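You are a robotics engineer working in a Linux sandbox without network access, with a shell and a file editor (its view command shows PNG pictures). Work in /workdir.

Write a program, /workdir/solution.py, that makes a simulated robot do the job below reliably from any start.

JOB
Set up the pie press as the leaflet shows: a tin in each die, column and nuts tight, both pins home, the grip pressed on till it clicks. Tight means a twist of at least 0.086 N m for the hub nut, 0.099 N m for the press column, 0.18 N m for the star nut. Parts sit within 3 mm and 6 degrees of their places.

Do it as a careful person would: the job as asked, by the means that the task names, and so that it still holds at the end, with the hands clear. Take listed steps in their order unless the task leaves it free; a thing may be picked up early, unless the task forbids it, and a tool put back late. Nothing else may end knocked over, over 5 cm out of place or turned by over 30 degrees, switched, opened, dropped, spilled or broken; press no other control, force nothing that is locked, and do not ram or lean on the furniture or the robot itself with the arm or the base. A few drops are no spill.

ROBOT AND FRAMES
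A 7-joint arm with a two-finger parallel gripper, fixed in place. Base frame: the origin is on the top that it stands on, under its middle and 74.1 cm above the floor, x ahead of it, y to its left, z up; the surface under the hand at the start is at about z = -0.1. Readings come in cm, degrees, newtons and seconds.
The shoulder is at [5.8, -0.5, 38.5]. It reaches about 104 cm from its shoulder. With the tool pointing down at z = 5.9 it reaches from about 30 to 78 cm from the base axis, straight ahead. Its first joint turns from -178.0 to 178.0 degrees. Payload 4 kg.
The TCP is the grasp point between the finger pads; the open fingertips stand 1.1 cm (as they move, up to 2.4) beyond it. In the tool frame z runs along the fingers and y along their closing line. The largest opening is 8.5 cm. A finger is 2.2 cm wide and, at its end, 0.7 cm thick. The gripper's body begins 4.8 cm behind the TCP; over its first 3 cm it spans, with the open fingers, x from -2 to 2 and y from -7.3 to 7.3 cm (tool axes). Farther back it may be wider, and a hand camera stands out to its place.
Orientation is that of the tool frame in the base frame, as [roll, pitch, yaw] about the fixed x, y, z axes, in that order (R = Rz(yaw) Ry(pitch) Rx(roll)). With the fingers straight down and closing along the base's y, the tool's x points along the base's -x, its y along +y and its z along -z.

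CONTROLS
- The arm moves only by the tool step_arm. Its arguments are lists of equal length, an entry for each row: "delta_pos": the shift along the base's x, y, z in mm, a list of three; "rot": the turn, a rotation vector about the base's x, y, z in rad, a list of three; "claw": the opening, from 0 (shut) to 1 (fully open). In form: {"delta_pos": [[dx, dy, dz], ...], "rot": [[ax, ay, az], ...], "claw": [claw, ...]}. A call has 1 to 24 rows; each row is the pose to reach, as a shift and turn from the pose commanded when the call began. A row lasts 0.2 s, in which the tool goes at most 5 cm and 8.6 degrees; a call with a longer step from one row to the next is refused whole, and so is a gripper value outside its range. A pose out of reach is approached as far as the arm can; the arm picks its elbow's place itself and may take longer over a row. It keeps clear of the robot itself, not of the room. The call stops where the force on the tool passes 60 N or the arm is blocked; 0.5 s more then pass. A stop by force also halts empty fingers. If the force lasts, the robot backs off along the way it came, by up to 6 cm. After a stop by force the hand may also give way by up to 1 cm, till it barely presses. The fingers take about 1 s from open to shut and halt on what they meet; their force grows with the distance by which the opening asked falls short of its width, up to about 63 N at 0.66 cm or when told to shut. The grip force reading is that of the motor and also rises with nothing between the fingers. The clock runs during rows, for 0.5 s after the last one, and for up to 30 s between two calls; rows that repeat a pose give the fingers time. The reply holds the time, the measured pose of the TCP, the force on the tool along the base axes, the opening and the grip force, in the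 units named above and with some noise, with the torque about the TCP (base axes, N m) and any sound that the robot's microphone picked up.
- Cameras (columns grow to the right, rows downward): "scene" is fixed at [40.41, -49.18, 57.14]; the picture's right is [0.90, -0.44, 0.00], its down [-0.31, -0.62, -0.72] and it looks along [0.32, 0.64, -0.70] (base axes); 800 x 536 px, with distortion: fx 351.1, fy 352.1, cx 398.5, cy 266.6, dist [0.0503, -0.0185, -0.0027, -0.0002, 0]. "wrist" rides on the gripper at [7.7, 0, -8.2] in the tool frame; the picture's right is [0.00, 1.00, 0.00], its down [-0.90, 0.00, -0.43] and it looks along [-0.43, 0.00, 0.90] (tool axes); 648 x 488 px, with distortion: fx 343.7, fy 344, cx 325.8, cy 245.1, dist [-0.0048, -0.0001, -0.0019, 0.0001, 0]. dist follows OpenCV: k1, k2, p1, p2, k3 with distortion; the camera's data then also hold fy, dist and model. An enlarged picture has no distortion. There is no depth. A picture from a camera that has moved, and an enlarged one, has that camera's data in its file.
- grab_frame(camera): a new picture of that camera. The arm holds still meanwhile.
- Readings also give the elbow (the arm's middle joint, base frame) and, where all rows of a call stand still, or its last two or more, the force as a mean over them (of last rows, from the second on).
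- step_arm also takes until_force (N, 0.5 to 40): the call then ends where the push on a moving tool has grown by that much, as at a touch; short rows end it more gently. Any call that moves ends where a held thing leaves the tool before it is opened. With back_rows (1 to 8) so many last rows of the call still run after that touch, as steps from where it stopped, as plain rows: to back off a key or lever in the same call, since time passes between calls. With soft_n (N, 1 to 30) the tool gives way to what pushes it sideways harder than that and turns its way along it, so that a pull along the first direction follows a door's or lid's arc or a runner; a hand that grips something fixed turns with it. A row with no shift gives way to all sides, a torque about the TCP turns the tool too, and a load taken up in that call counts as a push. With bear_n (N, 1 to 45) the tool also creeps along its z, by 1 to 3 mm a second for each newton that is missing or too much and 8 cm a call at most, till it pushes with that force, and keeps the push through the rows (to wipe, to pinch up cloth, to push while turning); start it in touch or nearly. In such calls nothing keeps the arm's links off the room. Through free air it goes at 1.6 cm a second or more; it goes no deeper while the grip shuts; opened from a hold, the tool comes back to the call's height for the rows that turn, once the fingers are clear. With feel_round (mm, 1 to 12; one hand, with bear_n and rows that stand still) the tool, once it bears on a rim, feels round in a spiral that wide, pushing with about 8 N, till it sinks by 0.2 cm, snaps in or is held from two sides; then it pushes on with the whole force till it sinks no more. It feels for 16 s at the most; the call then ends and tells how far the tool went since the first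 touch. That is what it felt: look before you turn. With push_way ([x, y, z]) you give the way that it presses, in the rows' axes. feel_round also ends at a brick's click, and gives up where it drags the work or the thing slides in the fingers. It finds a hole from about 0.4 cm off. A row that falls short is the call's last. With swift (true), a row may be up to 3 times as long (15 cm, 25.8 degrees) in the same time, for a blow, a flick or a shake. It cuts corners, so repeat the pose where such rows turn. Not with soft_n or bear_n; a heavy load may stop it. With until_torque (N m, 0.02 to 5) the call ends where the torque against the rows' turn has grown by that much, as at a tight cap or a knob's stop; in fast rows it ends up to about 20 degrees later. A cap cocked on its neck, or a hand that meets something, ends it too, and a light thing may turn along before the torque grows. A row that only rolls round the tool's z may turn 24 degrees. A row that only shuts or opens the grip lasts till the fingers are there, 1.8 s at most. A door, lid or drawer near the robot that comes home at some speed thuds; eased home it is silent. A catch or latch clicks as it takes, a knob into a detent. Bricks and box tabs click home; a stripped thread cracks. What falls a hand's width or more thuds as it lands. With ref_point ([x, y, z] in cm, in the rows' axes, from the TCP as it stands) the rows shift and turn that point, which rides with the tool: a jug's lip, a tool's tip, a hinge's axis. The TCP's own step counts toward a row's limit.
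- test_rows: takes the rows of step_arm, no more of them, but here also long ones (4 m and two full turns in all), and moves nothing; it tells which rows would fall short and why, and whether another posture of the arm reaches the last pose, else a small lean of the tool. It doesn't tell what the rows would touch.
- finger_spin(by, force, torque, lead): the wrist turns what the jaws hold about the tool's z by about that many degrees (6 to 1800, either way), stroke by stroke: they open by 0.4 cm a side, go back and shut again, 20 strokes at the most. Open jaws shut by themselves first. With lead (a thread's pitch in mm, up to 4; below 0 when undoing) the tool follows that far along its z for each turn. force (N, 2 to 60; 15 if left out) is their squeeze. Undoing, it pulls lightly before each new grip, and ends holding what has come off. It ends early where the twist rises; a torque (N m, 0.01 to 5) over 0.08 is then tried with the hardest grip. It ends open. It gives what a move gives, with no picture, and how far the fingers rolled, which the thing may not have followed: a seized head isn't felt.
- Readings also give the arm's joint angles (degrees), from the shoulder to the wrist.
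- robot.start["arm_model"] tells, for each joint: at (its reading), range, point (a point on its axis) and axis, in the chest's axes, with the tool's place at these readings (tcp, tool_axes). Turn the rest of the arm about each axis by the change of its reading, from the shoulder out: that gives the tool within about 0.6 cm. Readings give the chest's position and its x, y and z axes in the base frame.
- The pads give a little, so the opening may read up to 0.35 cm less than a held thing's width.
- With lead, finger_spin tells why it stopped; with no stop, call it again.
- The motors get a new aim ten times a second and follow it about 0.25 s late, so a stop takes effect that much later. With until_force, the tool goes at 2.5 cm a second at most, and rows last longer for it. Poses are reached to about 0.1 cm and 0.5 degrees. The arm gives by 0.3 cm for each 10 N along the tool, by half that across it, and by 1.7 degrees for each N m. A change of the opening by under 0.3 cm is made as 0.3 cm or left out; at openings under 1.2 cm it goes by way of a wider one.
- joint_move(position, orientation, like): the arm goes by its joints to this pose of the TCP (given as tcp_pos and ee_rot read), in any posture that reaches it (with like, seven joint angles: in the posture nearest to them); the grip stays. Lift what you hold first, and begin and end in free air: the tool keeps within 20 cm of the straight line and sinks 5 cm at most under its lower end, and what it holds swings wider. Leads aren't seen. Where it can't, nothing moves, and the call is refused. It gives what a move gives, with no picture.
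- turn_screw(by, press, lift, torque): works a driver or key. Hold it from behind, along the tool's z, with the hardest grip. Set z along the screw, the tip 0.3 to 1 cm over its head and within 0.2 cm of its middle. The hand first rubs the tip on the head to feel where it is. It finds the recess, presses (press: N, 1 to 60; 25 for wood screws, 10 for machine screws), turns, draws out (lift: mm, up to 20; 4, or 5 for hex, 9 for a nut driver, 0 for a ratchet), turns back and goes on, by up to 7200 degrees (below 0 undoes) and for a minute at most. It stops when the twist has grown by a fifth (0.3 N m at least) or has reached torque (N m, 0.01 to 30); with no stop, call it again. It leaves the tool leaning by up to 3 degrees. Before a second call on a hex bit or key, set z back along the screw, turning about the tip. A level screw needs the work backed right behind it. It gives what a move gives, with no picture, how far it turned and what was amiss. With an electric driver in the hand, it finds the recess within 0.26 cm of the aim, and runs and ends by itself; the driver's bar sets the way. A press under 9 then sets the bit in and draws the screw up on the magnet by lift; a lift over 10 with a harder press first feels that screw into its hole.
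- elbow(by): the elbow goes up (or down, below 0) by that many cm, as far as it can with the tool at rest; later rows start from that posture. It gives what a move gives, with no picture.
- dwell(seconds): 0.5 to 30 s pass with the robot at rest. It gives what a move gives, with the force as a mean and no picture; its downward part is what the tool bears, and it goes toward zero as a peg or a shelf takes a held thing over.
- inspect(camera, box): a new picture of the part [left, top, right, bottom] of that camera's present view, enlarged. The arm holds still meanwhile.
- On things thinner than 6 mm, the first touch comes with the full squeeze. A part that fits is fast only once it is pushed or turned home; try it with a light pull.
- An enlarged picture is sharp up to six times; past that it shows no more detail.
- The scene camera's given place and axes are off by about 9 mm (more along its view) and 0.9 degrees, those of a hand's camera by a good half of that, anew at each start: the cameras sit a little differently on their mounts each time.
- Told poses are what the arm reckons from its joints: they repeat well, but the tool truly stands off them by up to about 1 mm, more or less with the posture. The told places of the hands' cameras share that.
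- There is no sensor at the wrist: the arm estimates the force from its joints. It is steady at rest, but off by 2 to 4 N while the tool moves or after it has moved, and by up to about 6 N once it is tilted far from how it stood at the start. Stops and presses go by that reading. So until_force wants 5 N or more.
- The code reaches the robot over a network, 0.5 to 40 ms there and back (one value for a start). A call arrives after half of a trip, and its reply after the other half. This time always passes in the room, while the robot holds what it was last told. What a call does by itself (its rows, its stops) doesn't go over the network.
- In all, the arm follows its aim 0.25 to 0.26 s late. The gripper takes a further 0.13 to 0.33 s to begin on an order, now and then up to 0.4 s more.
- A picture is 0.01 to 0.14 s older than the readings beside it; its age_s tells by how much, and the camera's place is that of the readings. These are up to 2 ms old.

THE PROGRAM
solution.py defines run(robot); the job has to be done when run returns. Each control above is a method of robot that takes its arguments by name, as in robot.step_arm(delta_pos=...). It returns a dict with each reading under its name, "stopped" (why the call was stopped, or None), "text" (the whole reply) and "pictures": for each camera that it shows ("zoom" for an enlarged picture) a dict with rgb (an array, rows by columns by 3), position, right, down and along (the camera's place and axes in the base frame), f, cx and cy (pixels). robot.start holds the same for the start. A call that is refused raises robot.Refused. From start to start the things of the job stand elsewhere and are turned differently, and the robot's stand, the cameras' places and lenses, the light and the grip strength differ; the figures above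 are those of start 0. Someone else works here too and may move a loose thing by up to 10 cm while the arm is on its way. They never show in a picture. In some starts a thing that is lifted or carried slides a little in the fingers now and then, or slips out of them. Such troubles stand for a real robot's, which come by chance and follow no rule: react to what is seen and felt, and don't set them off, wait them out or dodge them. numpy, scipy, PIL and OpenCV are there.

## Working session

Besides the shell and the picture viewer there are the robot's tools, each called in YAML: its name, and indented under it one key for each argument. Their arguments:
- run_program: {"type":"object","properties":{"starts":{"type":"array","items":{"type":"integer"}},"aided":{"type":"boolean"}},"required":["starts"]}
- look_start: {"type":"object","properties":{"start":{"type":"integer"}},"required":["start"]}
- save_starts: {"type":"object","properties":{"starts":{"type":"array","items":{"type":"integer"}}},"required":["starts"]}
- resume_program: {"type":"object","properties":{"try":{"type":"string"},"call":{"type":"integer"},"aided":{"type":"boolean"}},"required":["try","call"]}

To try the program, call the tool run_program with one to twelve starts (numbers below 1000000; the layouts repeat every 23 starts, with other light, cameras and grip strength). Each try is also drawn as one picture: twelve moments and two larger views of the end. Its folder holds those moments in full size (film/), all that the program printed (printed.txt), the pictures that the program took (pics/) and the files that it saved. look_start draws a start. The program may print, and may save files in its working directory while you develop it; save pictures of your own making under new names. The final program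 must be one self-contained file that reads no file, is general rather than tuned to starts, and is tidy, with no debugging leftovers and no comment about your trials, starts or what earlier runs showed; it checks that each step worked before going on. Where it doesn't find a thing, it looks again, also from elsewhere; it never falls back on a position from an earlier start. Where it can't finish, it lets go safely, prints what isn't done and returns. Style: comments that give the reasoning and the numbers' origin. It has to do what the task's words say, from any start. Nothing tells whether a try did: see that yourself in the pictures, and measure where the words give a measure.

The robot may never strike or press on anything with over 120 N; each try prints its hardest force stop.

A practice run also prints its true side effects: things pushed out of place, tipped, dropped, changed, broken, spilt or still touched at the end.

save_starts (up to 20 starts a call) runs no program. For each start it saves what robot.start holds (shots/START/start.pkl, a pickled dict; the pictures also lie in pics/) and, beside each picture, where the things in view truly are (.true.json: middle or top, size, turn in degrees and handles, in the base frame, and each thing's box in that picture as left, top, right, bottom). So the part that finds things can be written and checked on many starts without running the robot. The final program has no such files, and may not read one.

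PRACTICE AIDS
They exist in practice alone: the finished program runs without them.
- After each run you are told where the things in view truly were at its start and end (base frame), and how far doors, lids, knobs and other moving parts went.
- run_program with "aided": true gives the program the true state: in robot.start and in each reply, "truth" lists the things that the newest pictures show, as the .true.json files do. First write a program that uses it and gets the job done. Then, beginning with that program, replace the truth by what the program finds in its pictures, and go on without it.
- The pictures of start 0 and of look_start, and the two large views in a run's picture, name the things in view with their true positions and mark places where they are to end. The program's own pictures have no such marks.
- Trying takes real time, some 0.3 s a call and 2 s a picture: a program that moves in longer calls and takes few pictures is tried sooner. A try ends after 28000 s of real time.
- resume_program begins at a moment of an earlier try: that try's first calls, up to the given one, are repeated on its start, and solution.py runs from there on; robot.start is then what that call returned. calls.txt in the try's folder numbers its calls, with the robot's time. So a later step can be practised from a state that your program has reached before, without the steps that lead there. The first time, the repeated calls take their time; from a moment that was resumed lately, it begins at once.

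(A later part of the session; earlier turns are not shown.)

```bash
cd /workdir && cat src/10_base.py src/20_solids.py src/30_kit.py
```

```text
import cv2
import numpy as np
from scipy.spatial.transform import Rotation


# ---------------------------------------------------------------------------
# Poses. Lengths are in cm and angles in degrees; a pose is a 4 x 4 matrix.
# ---------------------------------------------------------------------------

X, Y, Z = np.eye(3)


def vec(*values):
    return np.array(values, float)


def norm(v):
    return float(np.linalg.norm(v))


def unit(v):
    return np.asarray(v, float) / max(norm(v), 1e-12)


def shift(*offset):
    """A pure shift, given as three numbers or as one vector."""
    pose = np.eye(4)
    pose[:3, 3] = offset if len(offset) == 3 else offset[0]
    return pose


def turn(rotvec):
    """A pure turn, given as its axis times its angle."""
    pose = np.eye(4)
    pose[:3, :3] = cv2.Rodrigues(np.radians(np.asarray(rotvec, float)))[0]
    return pose


def turn_about(point, rotvec):
    return shift(point) @ turn(rotvec) @ shift(-np.asarray(point, float))


def inv(pose):
    out = np.eye(4)
    out[:3, :3] = pose[:3, :3].T
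    out[:3, 3] = -pose[:3, :3].T @ pose[:3, 3]
    return out


def apply(pose, points):
    return np.asarray(points, float) @ pose[:3, :3].T + pose[:3, 3]


def place(pose):
    return pose[:3, 3].copy()


def turn_between(start, goal):
    """The turn (axis times angle, outer axes) that takes one pose's attitude to another's."""
    return Rotation.from_matrix(goal[:3, :3] @ start[:3, :3].T).as_rotvec(degrees=True)


def swing(start, goal):
    """The least turn that takes one direction to another."""
    axis = np.cross(start, goal)
    return unit(axis) * np.degrees(np.arctan2(norm(axis), np.dot(start, goal)))


def heading(v):
    return float(np.degrees(np.arctan2(v[1], v[0])))


def wrap(angle, period=360.0):
    return (angle + period / 2) % period - period / 2


# ---------------------------------------------------------------------------
# Solids. Each gives the points of its edges as seen from an eye, with their
# tangents, and tells which points it hides from that eye.
# ---------------------------------------------------------------------------

SKIN = 0.012    # a sight line has to cut this deep into a solid to count as hidden


def line_points(a, b, gap):
    count = max(2, int(norm(b - a) / gap + 0.37))
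    share = (np.arange(count)[:, None] + 0.5) / count
    return a + share * (b - a), np.tile(unit(b - a), (count, 1))


def circle_points(radius, z, gap):
    count = max(16, int(2 * np.pi * radius / gap))
    angle = np.arange(count) * 2 * np.pi / count
    c, s = np.cos(angle), np.sin(angle)
    return np.c_[radius * c, radius * s, np.full(count, z)], np.c_[-s, c, np.zeros(count)]


class Lathe:
    """A turned solid. The profile lists (radius, height) anticlockwise: out along the bottom, up
    the outside, in along the top. Its corners listed in `soft` show no edge."""

    def __init__(self, profile, pose=np.eye(4), soft=()):
        self.profile, self.pose, self.soft = np.array(profile, float), pose, soft

    def edges(self, eye, gap):
        found = [circle_points(r, z, gap) for i, (r, z) in enumerate(self.profile)
                 if r > 0 and i not in self.soft]
        away, bearing = np.hypot(eye[0], eye[1]), np.arctan2(eye[1], eye[0])
        for (r0, z0), (r1, z1) in zip(self.profile, self.profile[1:]):
            if z1 - z0 < 0.25:
                continue
            # A cone's outline lies where its tangent plane passes through the eye.
            at_eye = r0 + (r1 - r0) * (eye[2] - z0) / (z1 - z0)
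            if abs(at_eye) < away:
                for side in (-1, 1):
                    angle = bearing + side * np.arccos(at_eye / away)
                    out = vec(np.cos(angle), np.sin(angle), 0)
                    found.append(line_points(r0 * out + z0 * Z, r1 * out + z1 * Z, gap))
        return found

    def surface(self, gap):
        rings = [self.profile]
        for a, b in zip(self.profile, self.profile[1:]):
            if norm(b - a) > 1.5 * gap:
                rings.append(line_points(a, b, gap)[0])
        return np.vstack([circle_points(r, z, gap)[0] for r, z in np.vstack(rings)])

    def hides(self, points, eye):
        ray = eye - points
        length = np.linalg.norm(ray, axis=1)
        ray /= length[:, None]
        (px, py, pz), (dx, dy, dz) = points.T, ray.T
        hidden = np.zeros(len(points), bool)
        for (r0, z0), (r1, z1) in zip(self.profile, np.roll(self.profile, -1, 0)):
            if abs(z1 - z0) < 1e-3:
                t = (z0 - pz) / np.where(abs(dz) < 1e-9, 1e-9, dz)
                r = np.hypot(px + t * dx, py + t * dy)
                hidden |= (t > 4 * SKIN) & (t < length) & (r > min(r0, r1)) & (r < max(r0, r1) - SKIN)
            elif max(r0, r1) > 0:
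                slope = (r1 - r0) / (z1 - z0)
                r = r0 - SKIN * np.sign(z1 - z0) + slope * (pz - z0)
                a = dx ** 2 + dy ** 2 - (slope * dz) ** 2 + 1e-12
                b = px * dx + py * dy - r * slope * dz
                root = b ** 2 - a * (px ** 2 + py ** 2 - r ** 2)
                for side in (-1, 1):
                    t = (side * np.sqrt(np.maximum(root, 0)) - b) / a
                    z = pz + t * dz
                    hidden |= (root > 0) & (t > 4 * SKIN) & (t < length) & (z > min(z0, z1)) & (z < max(z0, z1))
        return hidden


class Block:
    """A box between two corners; one that is not `sharp` only hides things."""

    def __init__(self, low, high, pose=np.eye(4), sharp=True):
        self.low, self.high = np.minimum(low, high).astype(float), np.maximum(low, high).astype(float)
        self.pose, self.sharp = pose, sharp

    def edges(self, eye, gap):
        found = []
        for axis in range(3) if self.sharp else ():
            for corner in ((0, 0, 0), (0, 0, 1), (0, 1, 0), (0, 1, 1)):
                a = np.where(np.roll(corner, axis), self.high, self.low)
                b = a.copy()
                b[axis] = self.high[axis]
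                found.append(line_points(a, b, gap))
        return found

    def surface(self, gap):
        axes = [np.linspace(a, b, int((b - a) / gap) + 2) for a, b in zip(self.low, self.high)]
        points = np.stack(np.meshgrid(*axes), -1).reshape(-1, 3)
        return points[((points == self.low) | (points == self.high)).any(1)]

    def hides(self, points, eye):
        ray = eye - points + 1e-9
        a, b = (self.low + SKIN - points) / ray, (self.high - SKIN - points) / ray
        enter, leave = np.minimum(a, b).max(1), np.maximum(a, b).min(1)
        return (enter < leave) & (leave > 0) & (leave < 1)


class Loop:
    """A closed line on a surface, such as a hole's mouth: a circle, or a wavy one with `lobes`."""

    def __init__(self, radius, pose, lobes=0, wave=0.0):
        self.radius, self.pose, self.lobes, self.wave = radius, pose, lobes, wave

    def edges(self, eye, gap):
        points = circle_points(self.radius, 0.0, gap)[0]
        angle = np.arctan2(points[:, 1], points[:, 0])
        points *= 1 + self.wave / self.radius * np.cos(self.lobes * angle)[:, None]
        tangents = np.roll(points, -1, 0) - np.roll(points, 1, 0)
        return [(points, tangents / np.linalg.norm(tangents, axis=1)[:, None])]

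    def surface(self, gap):
        return self.edges(None, gap)[0][0]

    def hides(self, points, eye):
        return np.zeros(len(points), bool)


def all_edges(shape, eye, gap):
    """Edge points and tangents of a shape (a list of solids), hidden or not, in its own frame."""
    points, tangents = [], []
    for solid in shape:
        for p, t in solid.edges(apply(inv(solid.pose), eye), gap):
            points.append(apply(solid.pose, p))
            tangents.append(t @ solid.pose[:3, :3].T)
    return np.vstack(points), np.vstack(tangents)


def surface_of(shape, gap=0.5):
    return np.vstack([apply(solid.pose, solid.surface(gap)) for solid in shape])


def hidden_by(bodies, points, eye):
    """Which of the points any of the bodies, pairs of shape and pose, hides from the eye."""
    hidden = np.zeros(len(points), bool)
    for shape, pose in bodies:
        for solid in shape:
            back = inv(pose @ solid.pose)
            left = np.flatnonzero(~hidden)
            hidden[left] = solid.hides(apply(back, points[left]), apply(back, eye))
    return hidden


# ---------------------------------------------------------------------------
# The kit. Sizes were measured by fitting these solids to enlarged pictures
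# taken from several sides. The press frame has its origin at the spindle's
# foot on the base plate, y toward the column's stud and z up. Each part's own
# z is its axis and points up when the part stands as in the leaflet.
# ---------------------------------------------------------------------------

BOARD = -1.75           # top of the wooden board that the parts lie on
BOARD_LOW, BOARD_HIGH = vec(-43.0, -17.5), vec(43.0, 16.0)
COLUMN_Y = 11.8         # stud for the column
DIE_RING = 5.4          # radius on which the turntable carries the dies
BUSH = vec(4.95, -4.95, 0)      # hole in the plate for the index pin
PIVOT = vec(0, -3.22, 5.19)     # cross hole of the head, in the head's frame
Z_TO_X, Z_TO_FRONT = turn(90 * Y), turn(90 * X)

PLATE = [Block((-9.5, -9.5, -1.5), (9.5, 14.5, 0)), Loop(0.8, shift(BUSH)), Loop(0.365, shift(BUSH))]
SPINDLE = [Lathe([(0, 0), (0.6, 0), (0.6, 3.72), (0.45, 3.87), (0.39, 3.87), (0.39, 4.96), (0.3, 5.06),
                  (0, 5.06)], soft=(2, 4))]
STUD = [Lathe([(0, 0), (0.49, 0), (0.49, 1.31), (0.4, 1.42), (0, 1.42)], shift(0, COLUMN_Y, 0))]

COLUMN = [Lathe([(0, 0), (1.69, 0), (1.69, 0.79), (1.095, 0.79), (1.095, 13.1), (0.89, 13.31), (0.39, 13.31),
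                 (0.39, 14.47), (0.3, 14.57), (0, 14.57)], soft=(4,))]
SLEEVE = [Lathe([(1.135, 0), (1.6, 0), (1.6, 6.13), (1.25, 6.13), (1.135, 6.02)])]
WASHER = [Lathe([(0.635, 0), (2.0, 0), (2.0, 0.19), (1.945, 0.25), (0.705, 0.25), (0.635, 0.18)])]
TURNTABLE = ([Lathe([(0.62, 0), (8.5, 0), (8.5, 1.0), (1.48, 1.0), (1.48, 3.5), (0.62, 3.5)])]
             + [Loop(2.335, turn(90 * k * Z) @ shift(DIE_RING, 0, 1.0)) for k in range(4)]
             + [Loop(0.33, turn(90 * k * Z) @ shift(BUSH + Z)) for k in range(4)])
HUB_NUT = [Lathe([(0.43, 0), (0.92, 0), (0.92, 0.63), (1.47, 0.63), (1.47, 1.72), (1.375, 1.8), (0.43, 1.8)])]
INDEX_PIN = [Lathe([(0, 0), (0.15, 0), (0.3, 0.2), (0.3, 2.4), (0.8, 2.4), (0.8, 4.05), (0.65, 4.2), (0, 4.2)],
                   soft=(2, 5))]
DIE = [Lathe([(0, 0), (2.18, 0), (2.3, 0.12), (2.3, 0.8), (2.87, 0.8), (2.87, 2.69), (2.37, 2.69),
              (1.83, 1.18), (0, 1.18)])]
TIN = [Lathe([(0, 0), (1.73, 0), (2.44, 2.08), (2.7, 2.08), (2.7, 2.16), (2.395, 2.16), (1.67, 0.08),
              (0, 0.08)], soft=(2, 3))]
PUNCH = [Lathe([(0, 0), (1.45, 0), (2.155, 2.56), (0.6, 2.56), (0.6, 9.48), (0.48, 9.6), (0, 9.6)], soft=(4,))]
HEAD = ([Lathe([(1.13, 0), (1.79, 0), (1.79, 6.37), (1.28, 6.37), (1.13, 6.22)]),
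         Lathe([(0.64, 0), (1.395, 0), (1.395, 2.33), (0.84, 2.33), (0.64, 2.16)], shift(0, -6.4, 0)),
         Block((-1.09, -1.42, 0), (1.09, -5.55, 2.33)), Block((-1.09, -1.42, 2.33), (1.09, -4.3, 4.42)),
         Block((-1.09, -1.42, 4.42), (1.09, -2.42, 6.05))]
        + [Block((side * 0.575, -2.42, 4.42), (side * 1.09, -4.3, 6.05)) for side in (-1, 1)]
        + [Loop(0.32, shift(PIVOT + side * 1.09 * X) @ Z_TO_X) for side in (-1, 1)])
STAR_NUT = [Lathe([(0.43, 0), (0.9, 0), (0.9, 0.24), (1.45, 0.48), (1.45, 0.72), (1.45, 0.96), (1.45, 1.2),
                   (1.45, 1.44), (1.45, 1.66), (1.36, 1.78), (0.43, 1.78)], soft=range(2, 10)),
            Loop(1.536, shift(1.78 * Z), 6, 0.173), Loop(1.625, shift(1.68 * Z), 6, 0.173),
            Loop(1.625, shift(0.61 * Z), 6, 0.173)]
# The lever's origin is its cross hole; it points along -y, as it does in the press.
LEVER = ([Block((-0.48, 0.7, -0.7), (0.48, -5.2, 0.7)),
          Lathe([(0, 5.2), (0.4, 5.2), (0.4, 7.48), (0.28, 7.6), (0, 7.6)], Z_TO_FRONT, soft=(2,))]
         + [Loop(0.335, shift(side * 0.48 * X) @ Z_TO_X) for side in (-1, 1)])
# The pivot pin's origin is its tip, the grip's is its mouth.
PIVOT_PIN = [Lathe([(0, 0), (0.145, 0), (0.3, 0.2), (0.3, 3.2), (0.8, 3.2), (0.8, 4.85), (0.645, 5.0), (0, 5.0)],
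                   soft=(2, 5))]
GRIP = [Lathe([(0.41, 0), (1.05, 0), (1.05, 2.59), (1.285, 8.16), (0.895, 8.9), (0, 8.9), (0, 2.59),
               (0.41, 2.59)], soft=(3, 7))]


# ---------------------------------------------------------------------------
# The hand, as boxes in the tool frame.
# ---------------------------------------------------------------------------

FULL_OPENING = 8.5


def fingertip(opening):
    """How far the fingertips stand beyond the TCP. They swing on 5.75 cm links, which gives
    the stated 1.1 cm when open and 2.4 cm when nearly shut."""
    return np.sqrt(5.75 ** 2 - (opening / 2 - 0.57) ** 2) - 3.3


def hand_shape(opening):
    half, tip = opening / 2, fingertip(opening)
    boxes = [((-2.0, -7.3, -10.0), (2.0, 7.3, -4.8)),       # body with the finger links
             ((-3.8, -2.7, -15.0), (3.8, 2.7, -7.6)),       # round housing, as two boxes
             ((-2.7, -3.8, -15.0), (2.7, 3.8, -7.6)),
             ((-4.6, -3.3, -35.0), (4.6, 3.3, -14.0)),      # wrist, likewise
             ((-3.3, -4.6, -35.0), (3.3, 4.6, -14.0)),
             ((-6.4, -2.0, -12.5), (-3.0, 2.0, -6.6)),      # block opposite the camera
             ((3.0, -2.4, -14.0), (10.6, 2.4, -7.2)),       # hand camera on its bracket
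             ((3.0, -4.6, -19.0), (8.5, 4.6, -13.0))]       # housing on the wrist
    for side in (-1, 1):
        boxes += [((-1.1, side * half, tip - 3.8), (1.1, side * (half + 0.75), tip)),
                  ((-1.1, side * half, tip - 3.8), (1.1, side * (half + 1.3), tip - 1.2)),
                  ((-1.95, side * (half + 0.15), -4.8), (1.95, side * (half + 1.4), tip - 3.8)),
                  ((-1.4, side * (half + 1.4), -4.8), (1.4, side * (half + 3.15), tip - 3.8))]
    return [Block(low, high, sharp=False) for low, high in boxes]
```

```bash
cd /workdir && cat src/40_vision.py src/50_arm.py
```

```text
# ---------------------------------------------------------------------------
# Seeing. A part is found by laying the edges of its model over a picture.
# Edges, unlike colours, survive changes of light and the mirror finish of the
# metal parts.
# ---------------------------------------------------------------------------

DIRECTIONS = 12         # edge directions told apart in a coarse search
MODEL_ERROR = 0.012     # how far a modelled edge may lie from the real one


class View:
    """An enlarged, and hence undistorted, picture with the pose of its camera."""

    def __init__(self, picture, mount, hand):
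        self.image = np.asarray(picture["rgb"], np.float32)
        self.f = picture["f"]
        self.centre = vec(picture["cx"], picture["cy"]) - 0.5
        self.size = vec(*self.image.shape[1::-1])
        self.told = camera_pose(picture)
        self.pose = self.told @ mount
        self.hand = hand
        self.smooth = cv2.GaussianBlur(self.image, (0, 0), 1.0)
        # Most pixels lie on no edge, so the median step between neighbours is the grain.
        self.grain = max(0.5, float(np.median(np.linalg.norm(np.diff(self.smooth[::3], axis=1), axis=2))))
        self.maps = {}

    def pixels(self, in_camera):
        return self.centre + self.f * in_camera[..., :2] / np.maximum(in_camera[..., 2:], 0.1)

    def scale_at(self, point):
        """Pixels per cm at a point."""
        return self.f / max(apply(inv(self.pose), point)[2], 5.0)

    def outline(self, shape, pose, others, spacing, camera=None):
        """The shape's edge points that show in this picture, about `spacing` pixels apart: their
        places in the shape's frame, their normals in the picture and their weights."""
        camera = self.pose if camera is None else camera
        gap = spacing / self.scale_at(place(pose))
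        points, tangents = all_edges(shape, apply(inv(pose), place(camera)), gap)
        seen = inv(camera) @ pose
        pixels = self.pixels(apply(seen, points))
        along = self.pixels(apply(seen, points + 0.1 * gap * tangents)) - pixels
        length = np.linalg.norm(along, axis=1) + 1e-9
        keep = np.flatnonzero(((pixels > 4) & (pixels < self.size - 5)).all(1))
        keep = keep[~hidden_by([(shape, pose), self.hand] + others, apply(pose, points[keep]), place(camera))]
        normals = np.c_[along[keep, 1], -along[keep, 0]] / length[keep, None]
        return points[keep], normals, np.minimum(1.0, 10 * length[keep] / spacing)

    def edges_across(self, pixels, normals, reach):
        """Offsets and strengths (0 to 1) of the picture's edges along each normal."""
        steps = np.arange(-reach - 1.5, reach + 2)
        tangents = np.c_[-normals[:, 1], normals[:, 0]]
        colour = 0
        for aside in (-2.5, 0, 2.5):
            at = np.float32((pixels + aside * tangents)[:, None] + steps[:, None] * normals[:, None])
            colour = colour + cv2.remap(self.smooth, at[..., 0], at[..., 1], cv2.INTER_LINEAR,
                                        borderMode=cv2.BORDER_REPLICATE) / 3
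        slope = np.linalg.norm(np.diff(colour, axis=1), axis=2)
        before, here, after = slope[:, :-2], slope[:, 1:-1], slope[:, 2:]
        peak = (here > before) & (here >= after)
        offset = np.arange(-reach, reach + 1) + peak * 0.5 * (before - after) / np.minimum(
            before - 2 * here + after, -1e-6)
        clear = np.maximum(here - 1.4 * self.grain, 0) * peak
        return offset, clear / (clear + 2 * self.grain)

    def direction_maps(self, shrink):
        """For each direction, how clearly an edge with that normal runs at or next to each pixel
        of the picture made `shrink` times smaller."""
        if shrink not in self.maps:
            small = cv2.resize(self.image, None, fx=1 / shrink, fy=1 / shrink, interpolation=cv2.INTER_AREA)
            small = np.log(cv2.GaussianBlur(small, (0, 0), 0.6 if shrink > 1 else 1.0) + 25)
            gx, gy = (cv2.Scharr(small, cv2.CV_32F, i, 1 - i) / 32 for i in (1, 0))
            cos2, sin2 = (gx * gx - gy * gy).sum(2), (2 * gx * gy).sum(2)
            power = np.hypot(cos2, sin2) + 1e-9
            strength = power / (power + 0.06 ** 2)      # the wood's grain stays below 6 % a pixel
            maps = []
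            for angle in np.arange(DIRECTIONS) * 2 * np.pi / DIRECTIONS:
                agree = np.maximum((cos2 * np.cos(angle) + sin2 * np.sin(angle)) / power, 0) ** 3
                near = cv2.dilate(np.float32(strength * agree), np.ones((3, 3), np.uint8))
                maps.append(cv2.GaussianBlur(near, (0, 0), 0.7))
            self.maps[shrink] = np.array(maps)
        return self.maps[shrink]

    def scan(self, shape, pose, others, shifts, step):
        """How well the shape's edges match the picture at each of the shifts, `step` cm apart."""
        shrink = int(np.clip(round(step * self.scale_at(place(pose)) / 2.2), 1, 12))
        points, normals, weights = self.outline(shape, pose, others, 3.5 * shrink)
        if len(points) < 8:
            return np.zeros(len(shifts))
        maps = self.direction_maps(shrink)
        direction = np.rint(np.arctan2(normals[:, 1], normals[:, 0]) * DIRECTIONS / np.pi).astype(int) % DIRECTIONS
        seen = apply(inv(self.pose) @ pose, points) + (shifts @ self.pose[:3, :3])[:, None]
        col, row = np.moveaxis(np.floor((self.pixels(seen) + 0.5) / shrink).astype(int), -1, 0)
        inside = (col >= 0) & (col < maps.shape[2]) & (row >= 0) & (row < maps.shape[1])
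        return (maps[direction, row * inside, col * inside] * inside) @ weights / (weights.sum() + 2)

    def match(self, shape, pose, others):
        """The share of the shape's visible edges that the picture confirms, to about 0.3 mm."""
        points, normals, weights = self.outline(shape, pose, others, 6)
        if len(points) < 12:
            return 0.0
        slack = max(1.1, 0.022 * self.scale_at(place(pose)))
        offset, strength = self.edges_across(self.pixels(apply(inv(self.pose) @ pose, points)), normals,
                                             int(3 * slack) + 1)
        hit = (np.minimum(1, 1.5 * strength) * np.exp(-0.5 * (offset / slack) ** 2)).max(1)
        return float(hit @ weights / (weights.sum() + 3))


def camera_pose(picture):
    pose = shift(picture["position"])
    axes = np.c_[picture["right"], picture["down"], picture["along"]]
    pose[:3, :3] = Rotation.from_matrix(axes).as_matrix()
    return pose


def fit_edges(terms, start, spread, windows):
    """Adjusts parameters till model edges lie on picture edges.

    A term is (view, shape, bodies that may hide it, function from the parameters to the poses
    of camera and shape). `spread` says how far each parameter is expected to lie from zero; with
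    a spread of zero it is left alone. Each round accepts edges within one of the `windows` (cm).
    """
    values, spread = np.array(start, float), np.array(spread, float)
    free = np.flatnonzero(spread)
    for window in windows:
        outlines = []
        for view, shape, others, poses in terms:
            camera, pose = poses(values)
            points, normals, weights = view.outline(shape, pose, others, 7, camera)
            if len(points) > 5:
                outlines.append((view, poses, points, normals, weights, view.scale_at(place(pose))))
        for _ in range(3):
            normal_matrix, pull = np.diag(spread[free] ** -2.0), -values[free] / spread[free] ** 2
            for view, poses, points, normals, weights, scale in outlines:
                trials = [values] + [values + 1e-4 * np.eye(len(values))[i] for i in free]
                pixels, *moved = [view.pixels(apply(inv(camera) @ pose, points))
                                  for camera, pose in map(poses, trials)]
                slopes = ((np.array(moved) - pixels) * normals).sum(2).T / 1e-4
                width = max(1.2, window * scale)
                offset, strength = view.edges_across(pixels, normals, int(2.5 * width) + 1)
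                merit = strength * np.exp(-0.5 * (offset / width) ** 2)
                error = offset[np.arange(len(points)), merit.argmax(1)]
                # Neighbouring points share their errors, so a shape counts as 40 measurements at most.
                weight = (merit.max(1) * weights * 40 / max(weights.sum(), 200)
                          / max(0.4, MODEL_ERROR * scale) ** 2)
                normal_matrix = normal_matrix + slopes.T @ (slopes * weight[:, None])
                pull = pull + slopes.T @ (weight * error)
            values[free] += np.linalg.solve(normal_matrix, pull)
    return values


def nudged(pose, frame, values):
    """The pose after a shift and a turn (six values) along and about the axes of a frame."""
    return frame @ shift(values[:3]) @ turn(values[3:6]) @ inv(frame) @ pose


def grid(reach, step):
    """Points `step` apart that fill a box with the half sizes `reach`."""
    axes = [np.arange(-int(r / step + 0.5), int(r / step + 0.5) + 1) * step for r in reach]
    return np.stack(np.meshgrid(*axes, indexing="ij"), -1).reshape(-1, len(reach))


def best_apart(scores, points, count, apart):
    """Indices of the best scores whose points lie at least `apart` from each other."""
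    scores, chosen = np.array(scores, float), []
    while len(chosen) < count and scores.max() > 0:
        chosen.append(int(scores.argmax()))
        scores[np.linalg.norm(points - points[chosen[-1]], axis=1) < apart] = 0
    return chosen


def locate(view, shape, pose, others, frame, spread, reach, step, turns=((0, 0, 0),), tries=3):
    """Finds a shape near a pose: a coarse search over shifts up to `reach` and over `turns` in the
    frame's axes, then a fine fit from the best places. Returns the pose and its match."""
    shifts = grid(reach, step)
    starts = np.array([np.r_[s, t] for t in turns for s in shifts])
    scores = np.concatenate([view.scan(shape, nudged(pose, frame, np.r_[0, 0, 0, t]), others,
                                       shifts @ frame[:3, :3].T, step) for t in turns])
    term = (view, shape, others, lambda values: (view.pose, nudged(pose, frame, values)))
    best = pose, 0.0
    for index in best_apart(scores, starts * vec(1, 1, 1, 0.05, 0.05, 0.05), tries, 1.7 * step):
        found = nudged(pose, frame, fit_edges([term], starts[index], spread, (0.6 * step, 0.3 * step, 0.02)))
        quality = view.match(shape, found, others)
        if quality > best[1]:
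            best = found, quality
    return best


def plate_candidates(view):
    """Rough poses of the press frame. The picture is laid flat onto the plate's height; the plate
    is the 19 x 24 cm patch that is less orange than the board on each of its sides."""
    cell, height = 0.5, 2.8     # table at about -0.5, board 1.5 and plate 1.8 high
    xs, ys = np.meshgrid(np.arange(10, 115, cell), np.arange(-80, 80, cell))
    seen = apply(inv(view.pose), np.dstack([xs, ys, np.full(xs.shape, height)]))
    at = np.float32(np.where(seen[..., 2:] > 5, view.pixels(seen), -9))
    flat = cv2.remap(view.smooth, at[..., 0], at[..., 1], cv2.INTER_LINEAR)
    orange = np.clip((2 * flat[..., 0] - flat[..., 1] - flat[..., 2]) / (flat.sum(2) + 60), -0.25, 0.3)
    offsets = grid((18, 18), cell)[:, ::-1]
    side = int(np.sqrt(len(offsets)))
    best = 0.0, None
    for yaw in range(0, 180, 4):
        x, y = (offsets @ turn(yaw * Z)[:2, :2]).T
        masks = [(abs(x) < 9.5) & (abs(y) < 12)]
        masks += [(abs(x - s * 11) < 1.5) & (abs(y) < 12) for s in (-1, 1)]
        masks += [(abs(y - s * 13) < 1.0) & (abs(x) < 9.5) for s in (-1, 1)]
        inner, *around = [cv2.filter2D(orange, -1, np.float32(m / m.sum()).reshape(side, side)) for m in masks]
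        contrast = (np.mean(around, 0) + np.min(around, 0)) / 2 - inner
        index = np.unravel_index(contrast.argmax(), contrast.shape)
        if contrast[index] > best[0]:
            best = contrast[index], shift(xs[index], ys[index], height) @ turn(yaw * Z)
    if best[0] < 0.12:
        return []
    return [best[1] @ turn(half * Z) @ shift(-2.5 * Y) for half in (0, 180)]


# ---------------------------------------------------------------------------
# The arm.
# ---------------------------------------------------------------------------

DOWN = np.diag([-1.0, 1.0, -1.0, 1.0])      # fingers down, camera on the side of the robot
SHOULDER = vec(6.0, 0.0, 38.5)
UPPER_ARM, FOREARM, HAND_LENGTH = 42.1, 31.4, 31.0      # from the joint places in the arm's model


class Trouble(Exception):
    """A step did not go as planned."""


class Dropped(Trouble):
    """The held part has left the fingers."""


def tool_pose(point, yaw, lean=0.0):
    """Fingers down with the camera looking toward the heading `yaw`, then leant toward it."""
    return shift(point) @ turn(yaw * Z) @ turn(-lean * Y) @ DOWN


def bearing(point):
    return heading(point[:2] - SHOULDER[:2])


def lean_and_yaw(pose):
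    """Splits a tool attitude into a lean from the vertical and a yaw. Joint 7 is at its middle
    with the yaw 90 degrees to the right of the arm's bearing; the yaw is counted from there
    without a jump, so that going evenly from one yaw to another stays within its range."""
    lean = swing(-Z, pose[:3, 2])
    middle = bearing(place(pose)) - 90
    return lean, middle + wrap(heading((turn(-lean) @ pose @ DOWN)[:3, 0]) - middle)


def reach_margin(pose):
    """How comfortably the arm reaches a tool pose with its elbow up, roughly in cm to spare."""
    to_wrist = place(pose) - HAND_LENGTH * pose[:3, 2] - SHOULDER
    span = norm(to_wrist)
    # The elbow bends by 2 to 145 degrees, which puts the wrist 24.3 to 73.5 cm from the shoulder.
    margin = min(span - 24.6, 73.4 - span, norm(to_wrist[:2]) - 16)
    if margin < 0:
        return margin
    dip = np.degrees(np.arccos((span ** 2 + FOREARM ** 2 - UPPER_ARM ** 2) / (2 * span * FOREARM)))
    forearm = turn(dip * unit(np.cross(Z, to_wrist)))[:3, :3] @ to_wrist
    bend = norm(swing(forearm, pose[:3, 2]))                    # joint 6 ends at 117 degrees
    twist = abs(lean_and_yaw(pose)[1] - bearing(place(pose)) + 90)      # joint 7 ends at 175
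    return min(margin, (110 - bend) / 4, (140 - twist) / 8)


class Arm:
    """Moves the tool to absolute poses and keeps the latest readings."""

    def __init__(self, robot):
        self.robot = robot
        self.holding = False
        self.read(robot.start)
        self.aim = self.pose
        self.claw = min(1.0, self.width / FULL_OPENING)

    def read(self, reply):
        self.reply = reply
        self.pose = shift(reply["tcp_pos"])
        self.pose[:3, :3] = Rotation.from_euler("xyz", reply["ee_rot"], degrees=True).as_matrix()
        self.force, self.width = vec(*reply["force"]), reply["width"]

    def call(self, control, **arguments):
        """Runs a control that leaves the tool at a pose of its own choosing."""
        self.read(getattr(self.robot, control)(**arguments))
        self.aim = self.pose
        return self.reply

    def follow(self, poses, **options):
        """Goes through the poses, a row each. Returns why it stopped, or None."""
        for first in range(0, len(poses), 24):
            rows = poses[first:first + 24]
            self.read(self.robot.step_arm(
                delta_pos=[(10 * (place(row) - place(self.aim))).tolist() for row in rows],
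                rot=[np.radians(turn_between(self.aim, row)).tolist() for row in rows],
                claw=[self.claw] * len(rows), **options))
            # After a stop, or short of a pose out of reach, the robot goes on from where it stands.
            astray = norm(place(self.pose) - place(rows[-1])) > 0.3 or norm(turn_between(self.pose, rows[-1])) > 1
            self.aim = self.pose if self.reply["stopped"] or astray else rows[-1]
            if self.reply["stopped"]:
                return self.reply["stopped"]
        return None

    def move(self, *goals, pace=4.0, **options):
        """Goes through the goals in straight lines, `pace` cm a row."""
        poses, start = [], self.aim
        for goal in goals:
            poses += between(start, goal, pace, min(7.0, 2 * pace))
            start = goal
        return self.follow(poses, **options)

    def slide(self, offset, **options):
        return self.move(shift(offset) @ self.aim, **options)

    def open_to(self, opening):
        self.claw = float(np.clip(opening / FULL_OPENING, 0, 1))
        return self.follow([self.aim])

    def settle(self, goal, point=(0, 0, 0), within=0.015):
        """Friction in the joints leaves the tool up to 1 mm and 0.5 degrees off its aim. This
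        shifts the aim till a point that rides with the tool is where the goal wants it."""
        for _ in range(4):
            error = apply(goal, point) - apply(self.pose, point)
            if norm(error) < within:
                break
            self.slide(0.9 * error)


def between(start, goal, pace, turn_pace):
    """Evenly spaced poses from one pose (left out) to another."""
    (lean0, yaw0), (lean1, yaw1) = lean_and_yaw(start), lean_and_yaw(goal)
    way = place(goal) - place(start)
    count = int(max(norm(way) / pace, (norm(lean1 - lean0) + abs(yaw1 - yaw0)) / turn_pace)) + 1
    return [shift(place(start) + s * way) @ turn(lean0 + s * (lean1 - lean0))
            @ turn((yaw0 + s * (yaw1 - yaw0)) * Z) @ DOWN for s in np.arange(1, count + 1) / count]


class Eye:
    """The hand camera. `mount` is how it truly sits against its told pose."""

    def __init__(self, robot, arm):
        self.robot, self.arm = robot, arm
        self.lens = robot.start["pictures"]["wrist"]
        self.on_tool = inv(arm.pose) @ camera_pose(self.lens)
        self.mount = np.eye(4)

    def picture(self, camera, box=None):
        rows, columns = self.robot.start["pictures"][camera]["rgb"].shape[:2]
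        box = np.clip([0, 0, columns, rows] if box is None else box, 0, [columns, rows] * 2)
        picture = self.robot.inspect(camera=camera, box=[float(edge) for edge in box])["pictures"]["zoom"]
        return View(picture, self.mount if camera == "wrist" else np.eye(4),
                    (hand_shape(self.arm.width), self.arm.pose))

    def look_at(self, points, margin):
        """An enlarged picture that holds the points with `margin` cm around them."""
        seen = apply(inv(self.arm.pose @ self.on_tool @ self.mount), points)
        scale = self.lens["f"] / np.maximum(seen[:, 2:], 3.0)
        pixels = vec(self.lens["cx"], self.lens["cy"]) + seen[:, :2] * scale
        size = vec(*self.lens["rgb"].shape[1::-1])
        low = np.clip((pixels - margin * scale).min(0), 0, size)
        high = np.clip((pixels + margin * scale).max(0), 0, size)
        half = size / 2 * max(1 / 6, *((high - low) / size))       # sharp up to six times
        middle = np.clip((low + high) / 2, half, size - half)
        return self.picture("wrist", np.r_[middle - half, middle + half])

    def viewpoint(self, target, distance, yaw, lean):
        """The tool pose that has the target a little above the picture's middle, clear of the fingers."""
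        attitude = tool_pose((0, 0, 0), yaw, lean)
        return shift(target - apply(attitude @ self.on_tool, distance * unit((0, -0.2, 1)))) @ attitude
```

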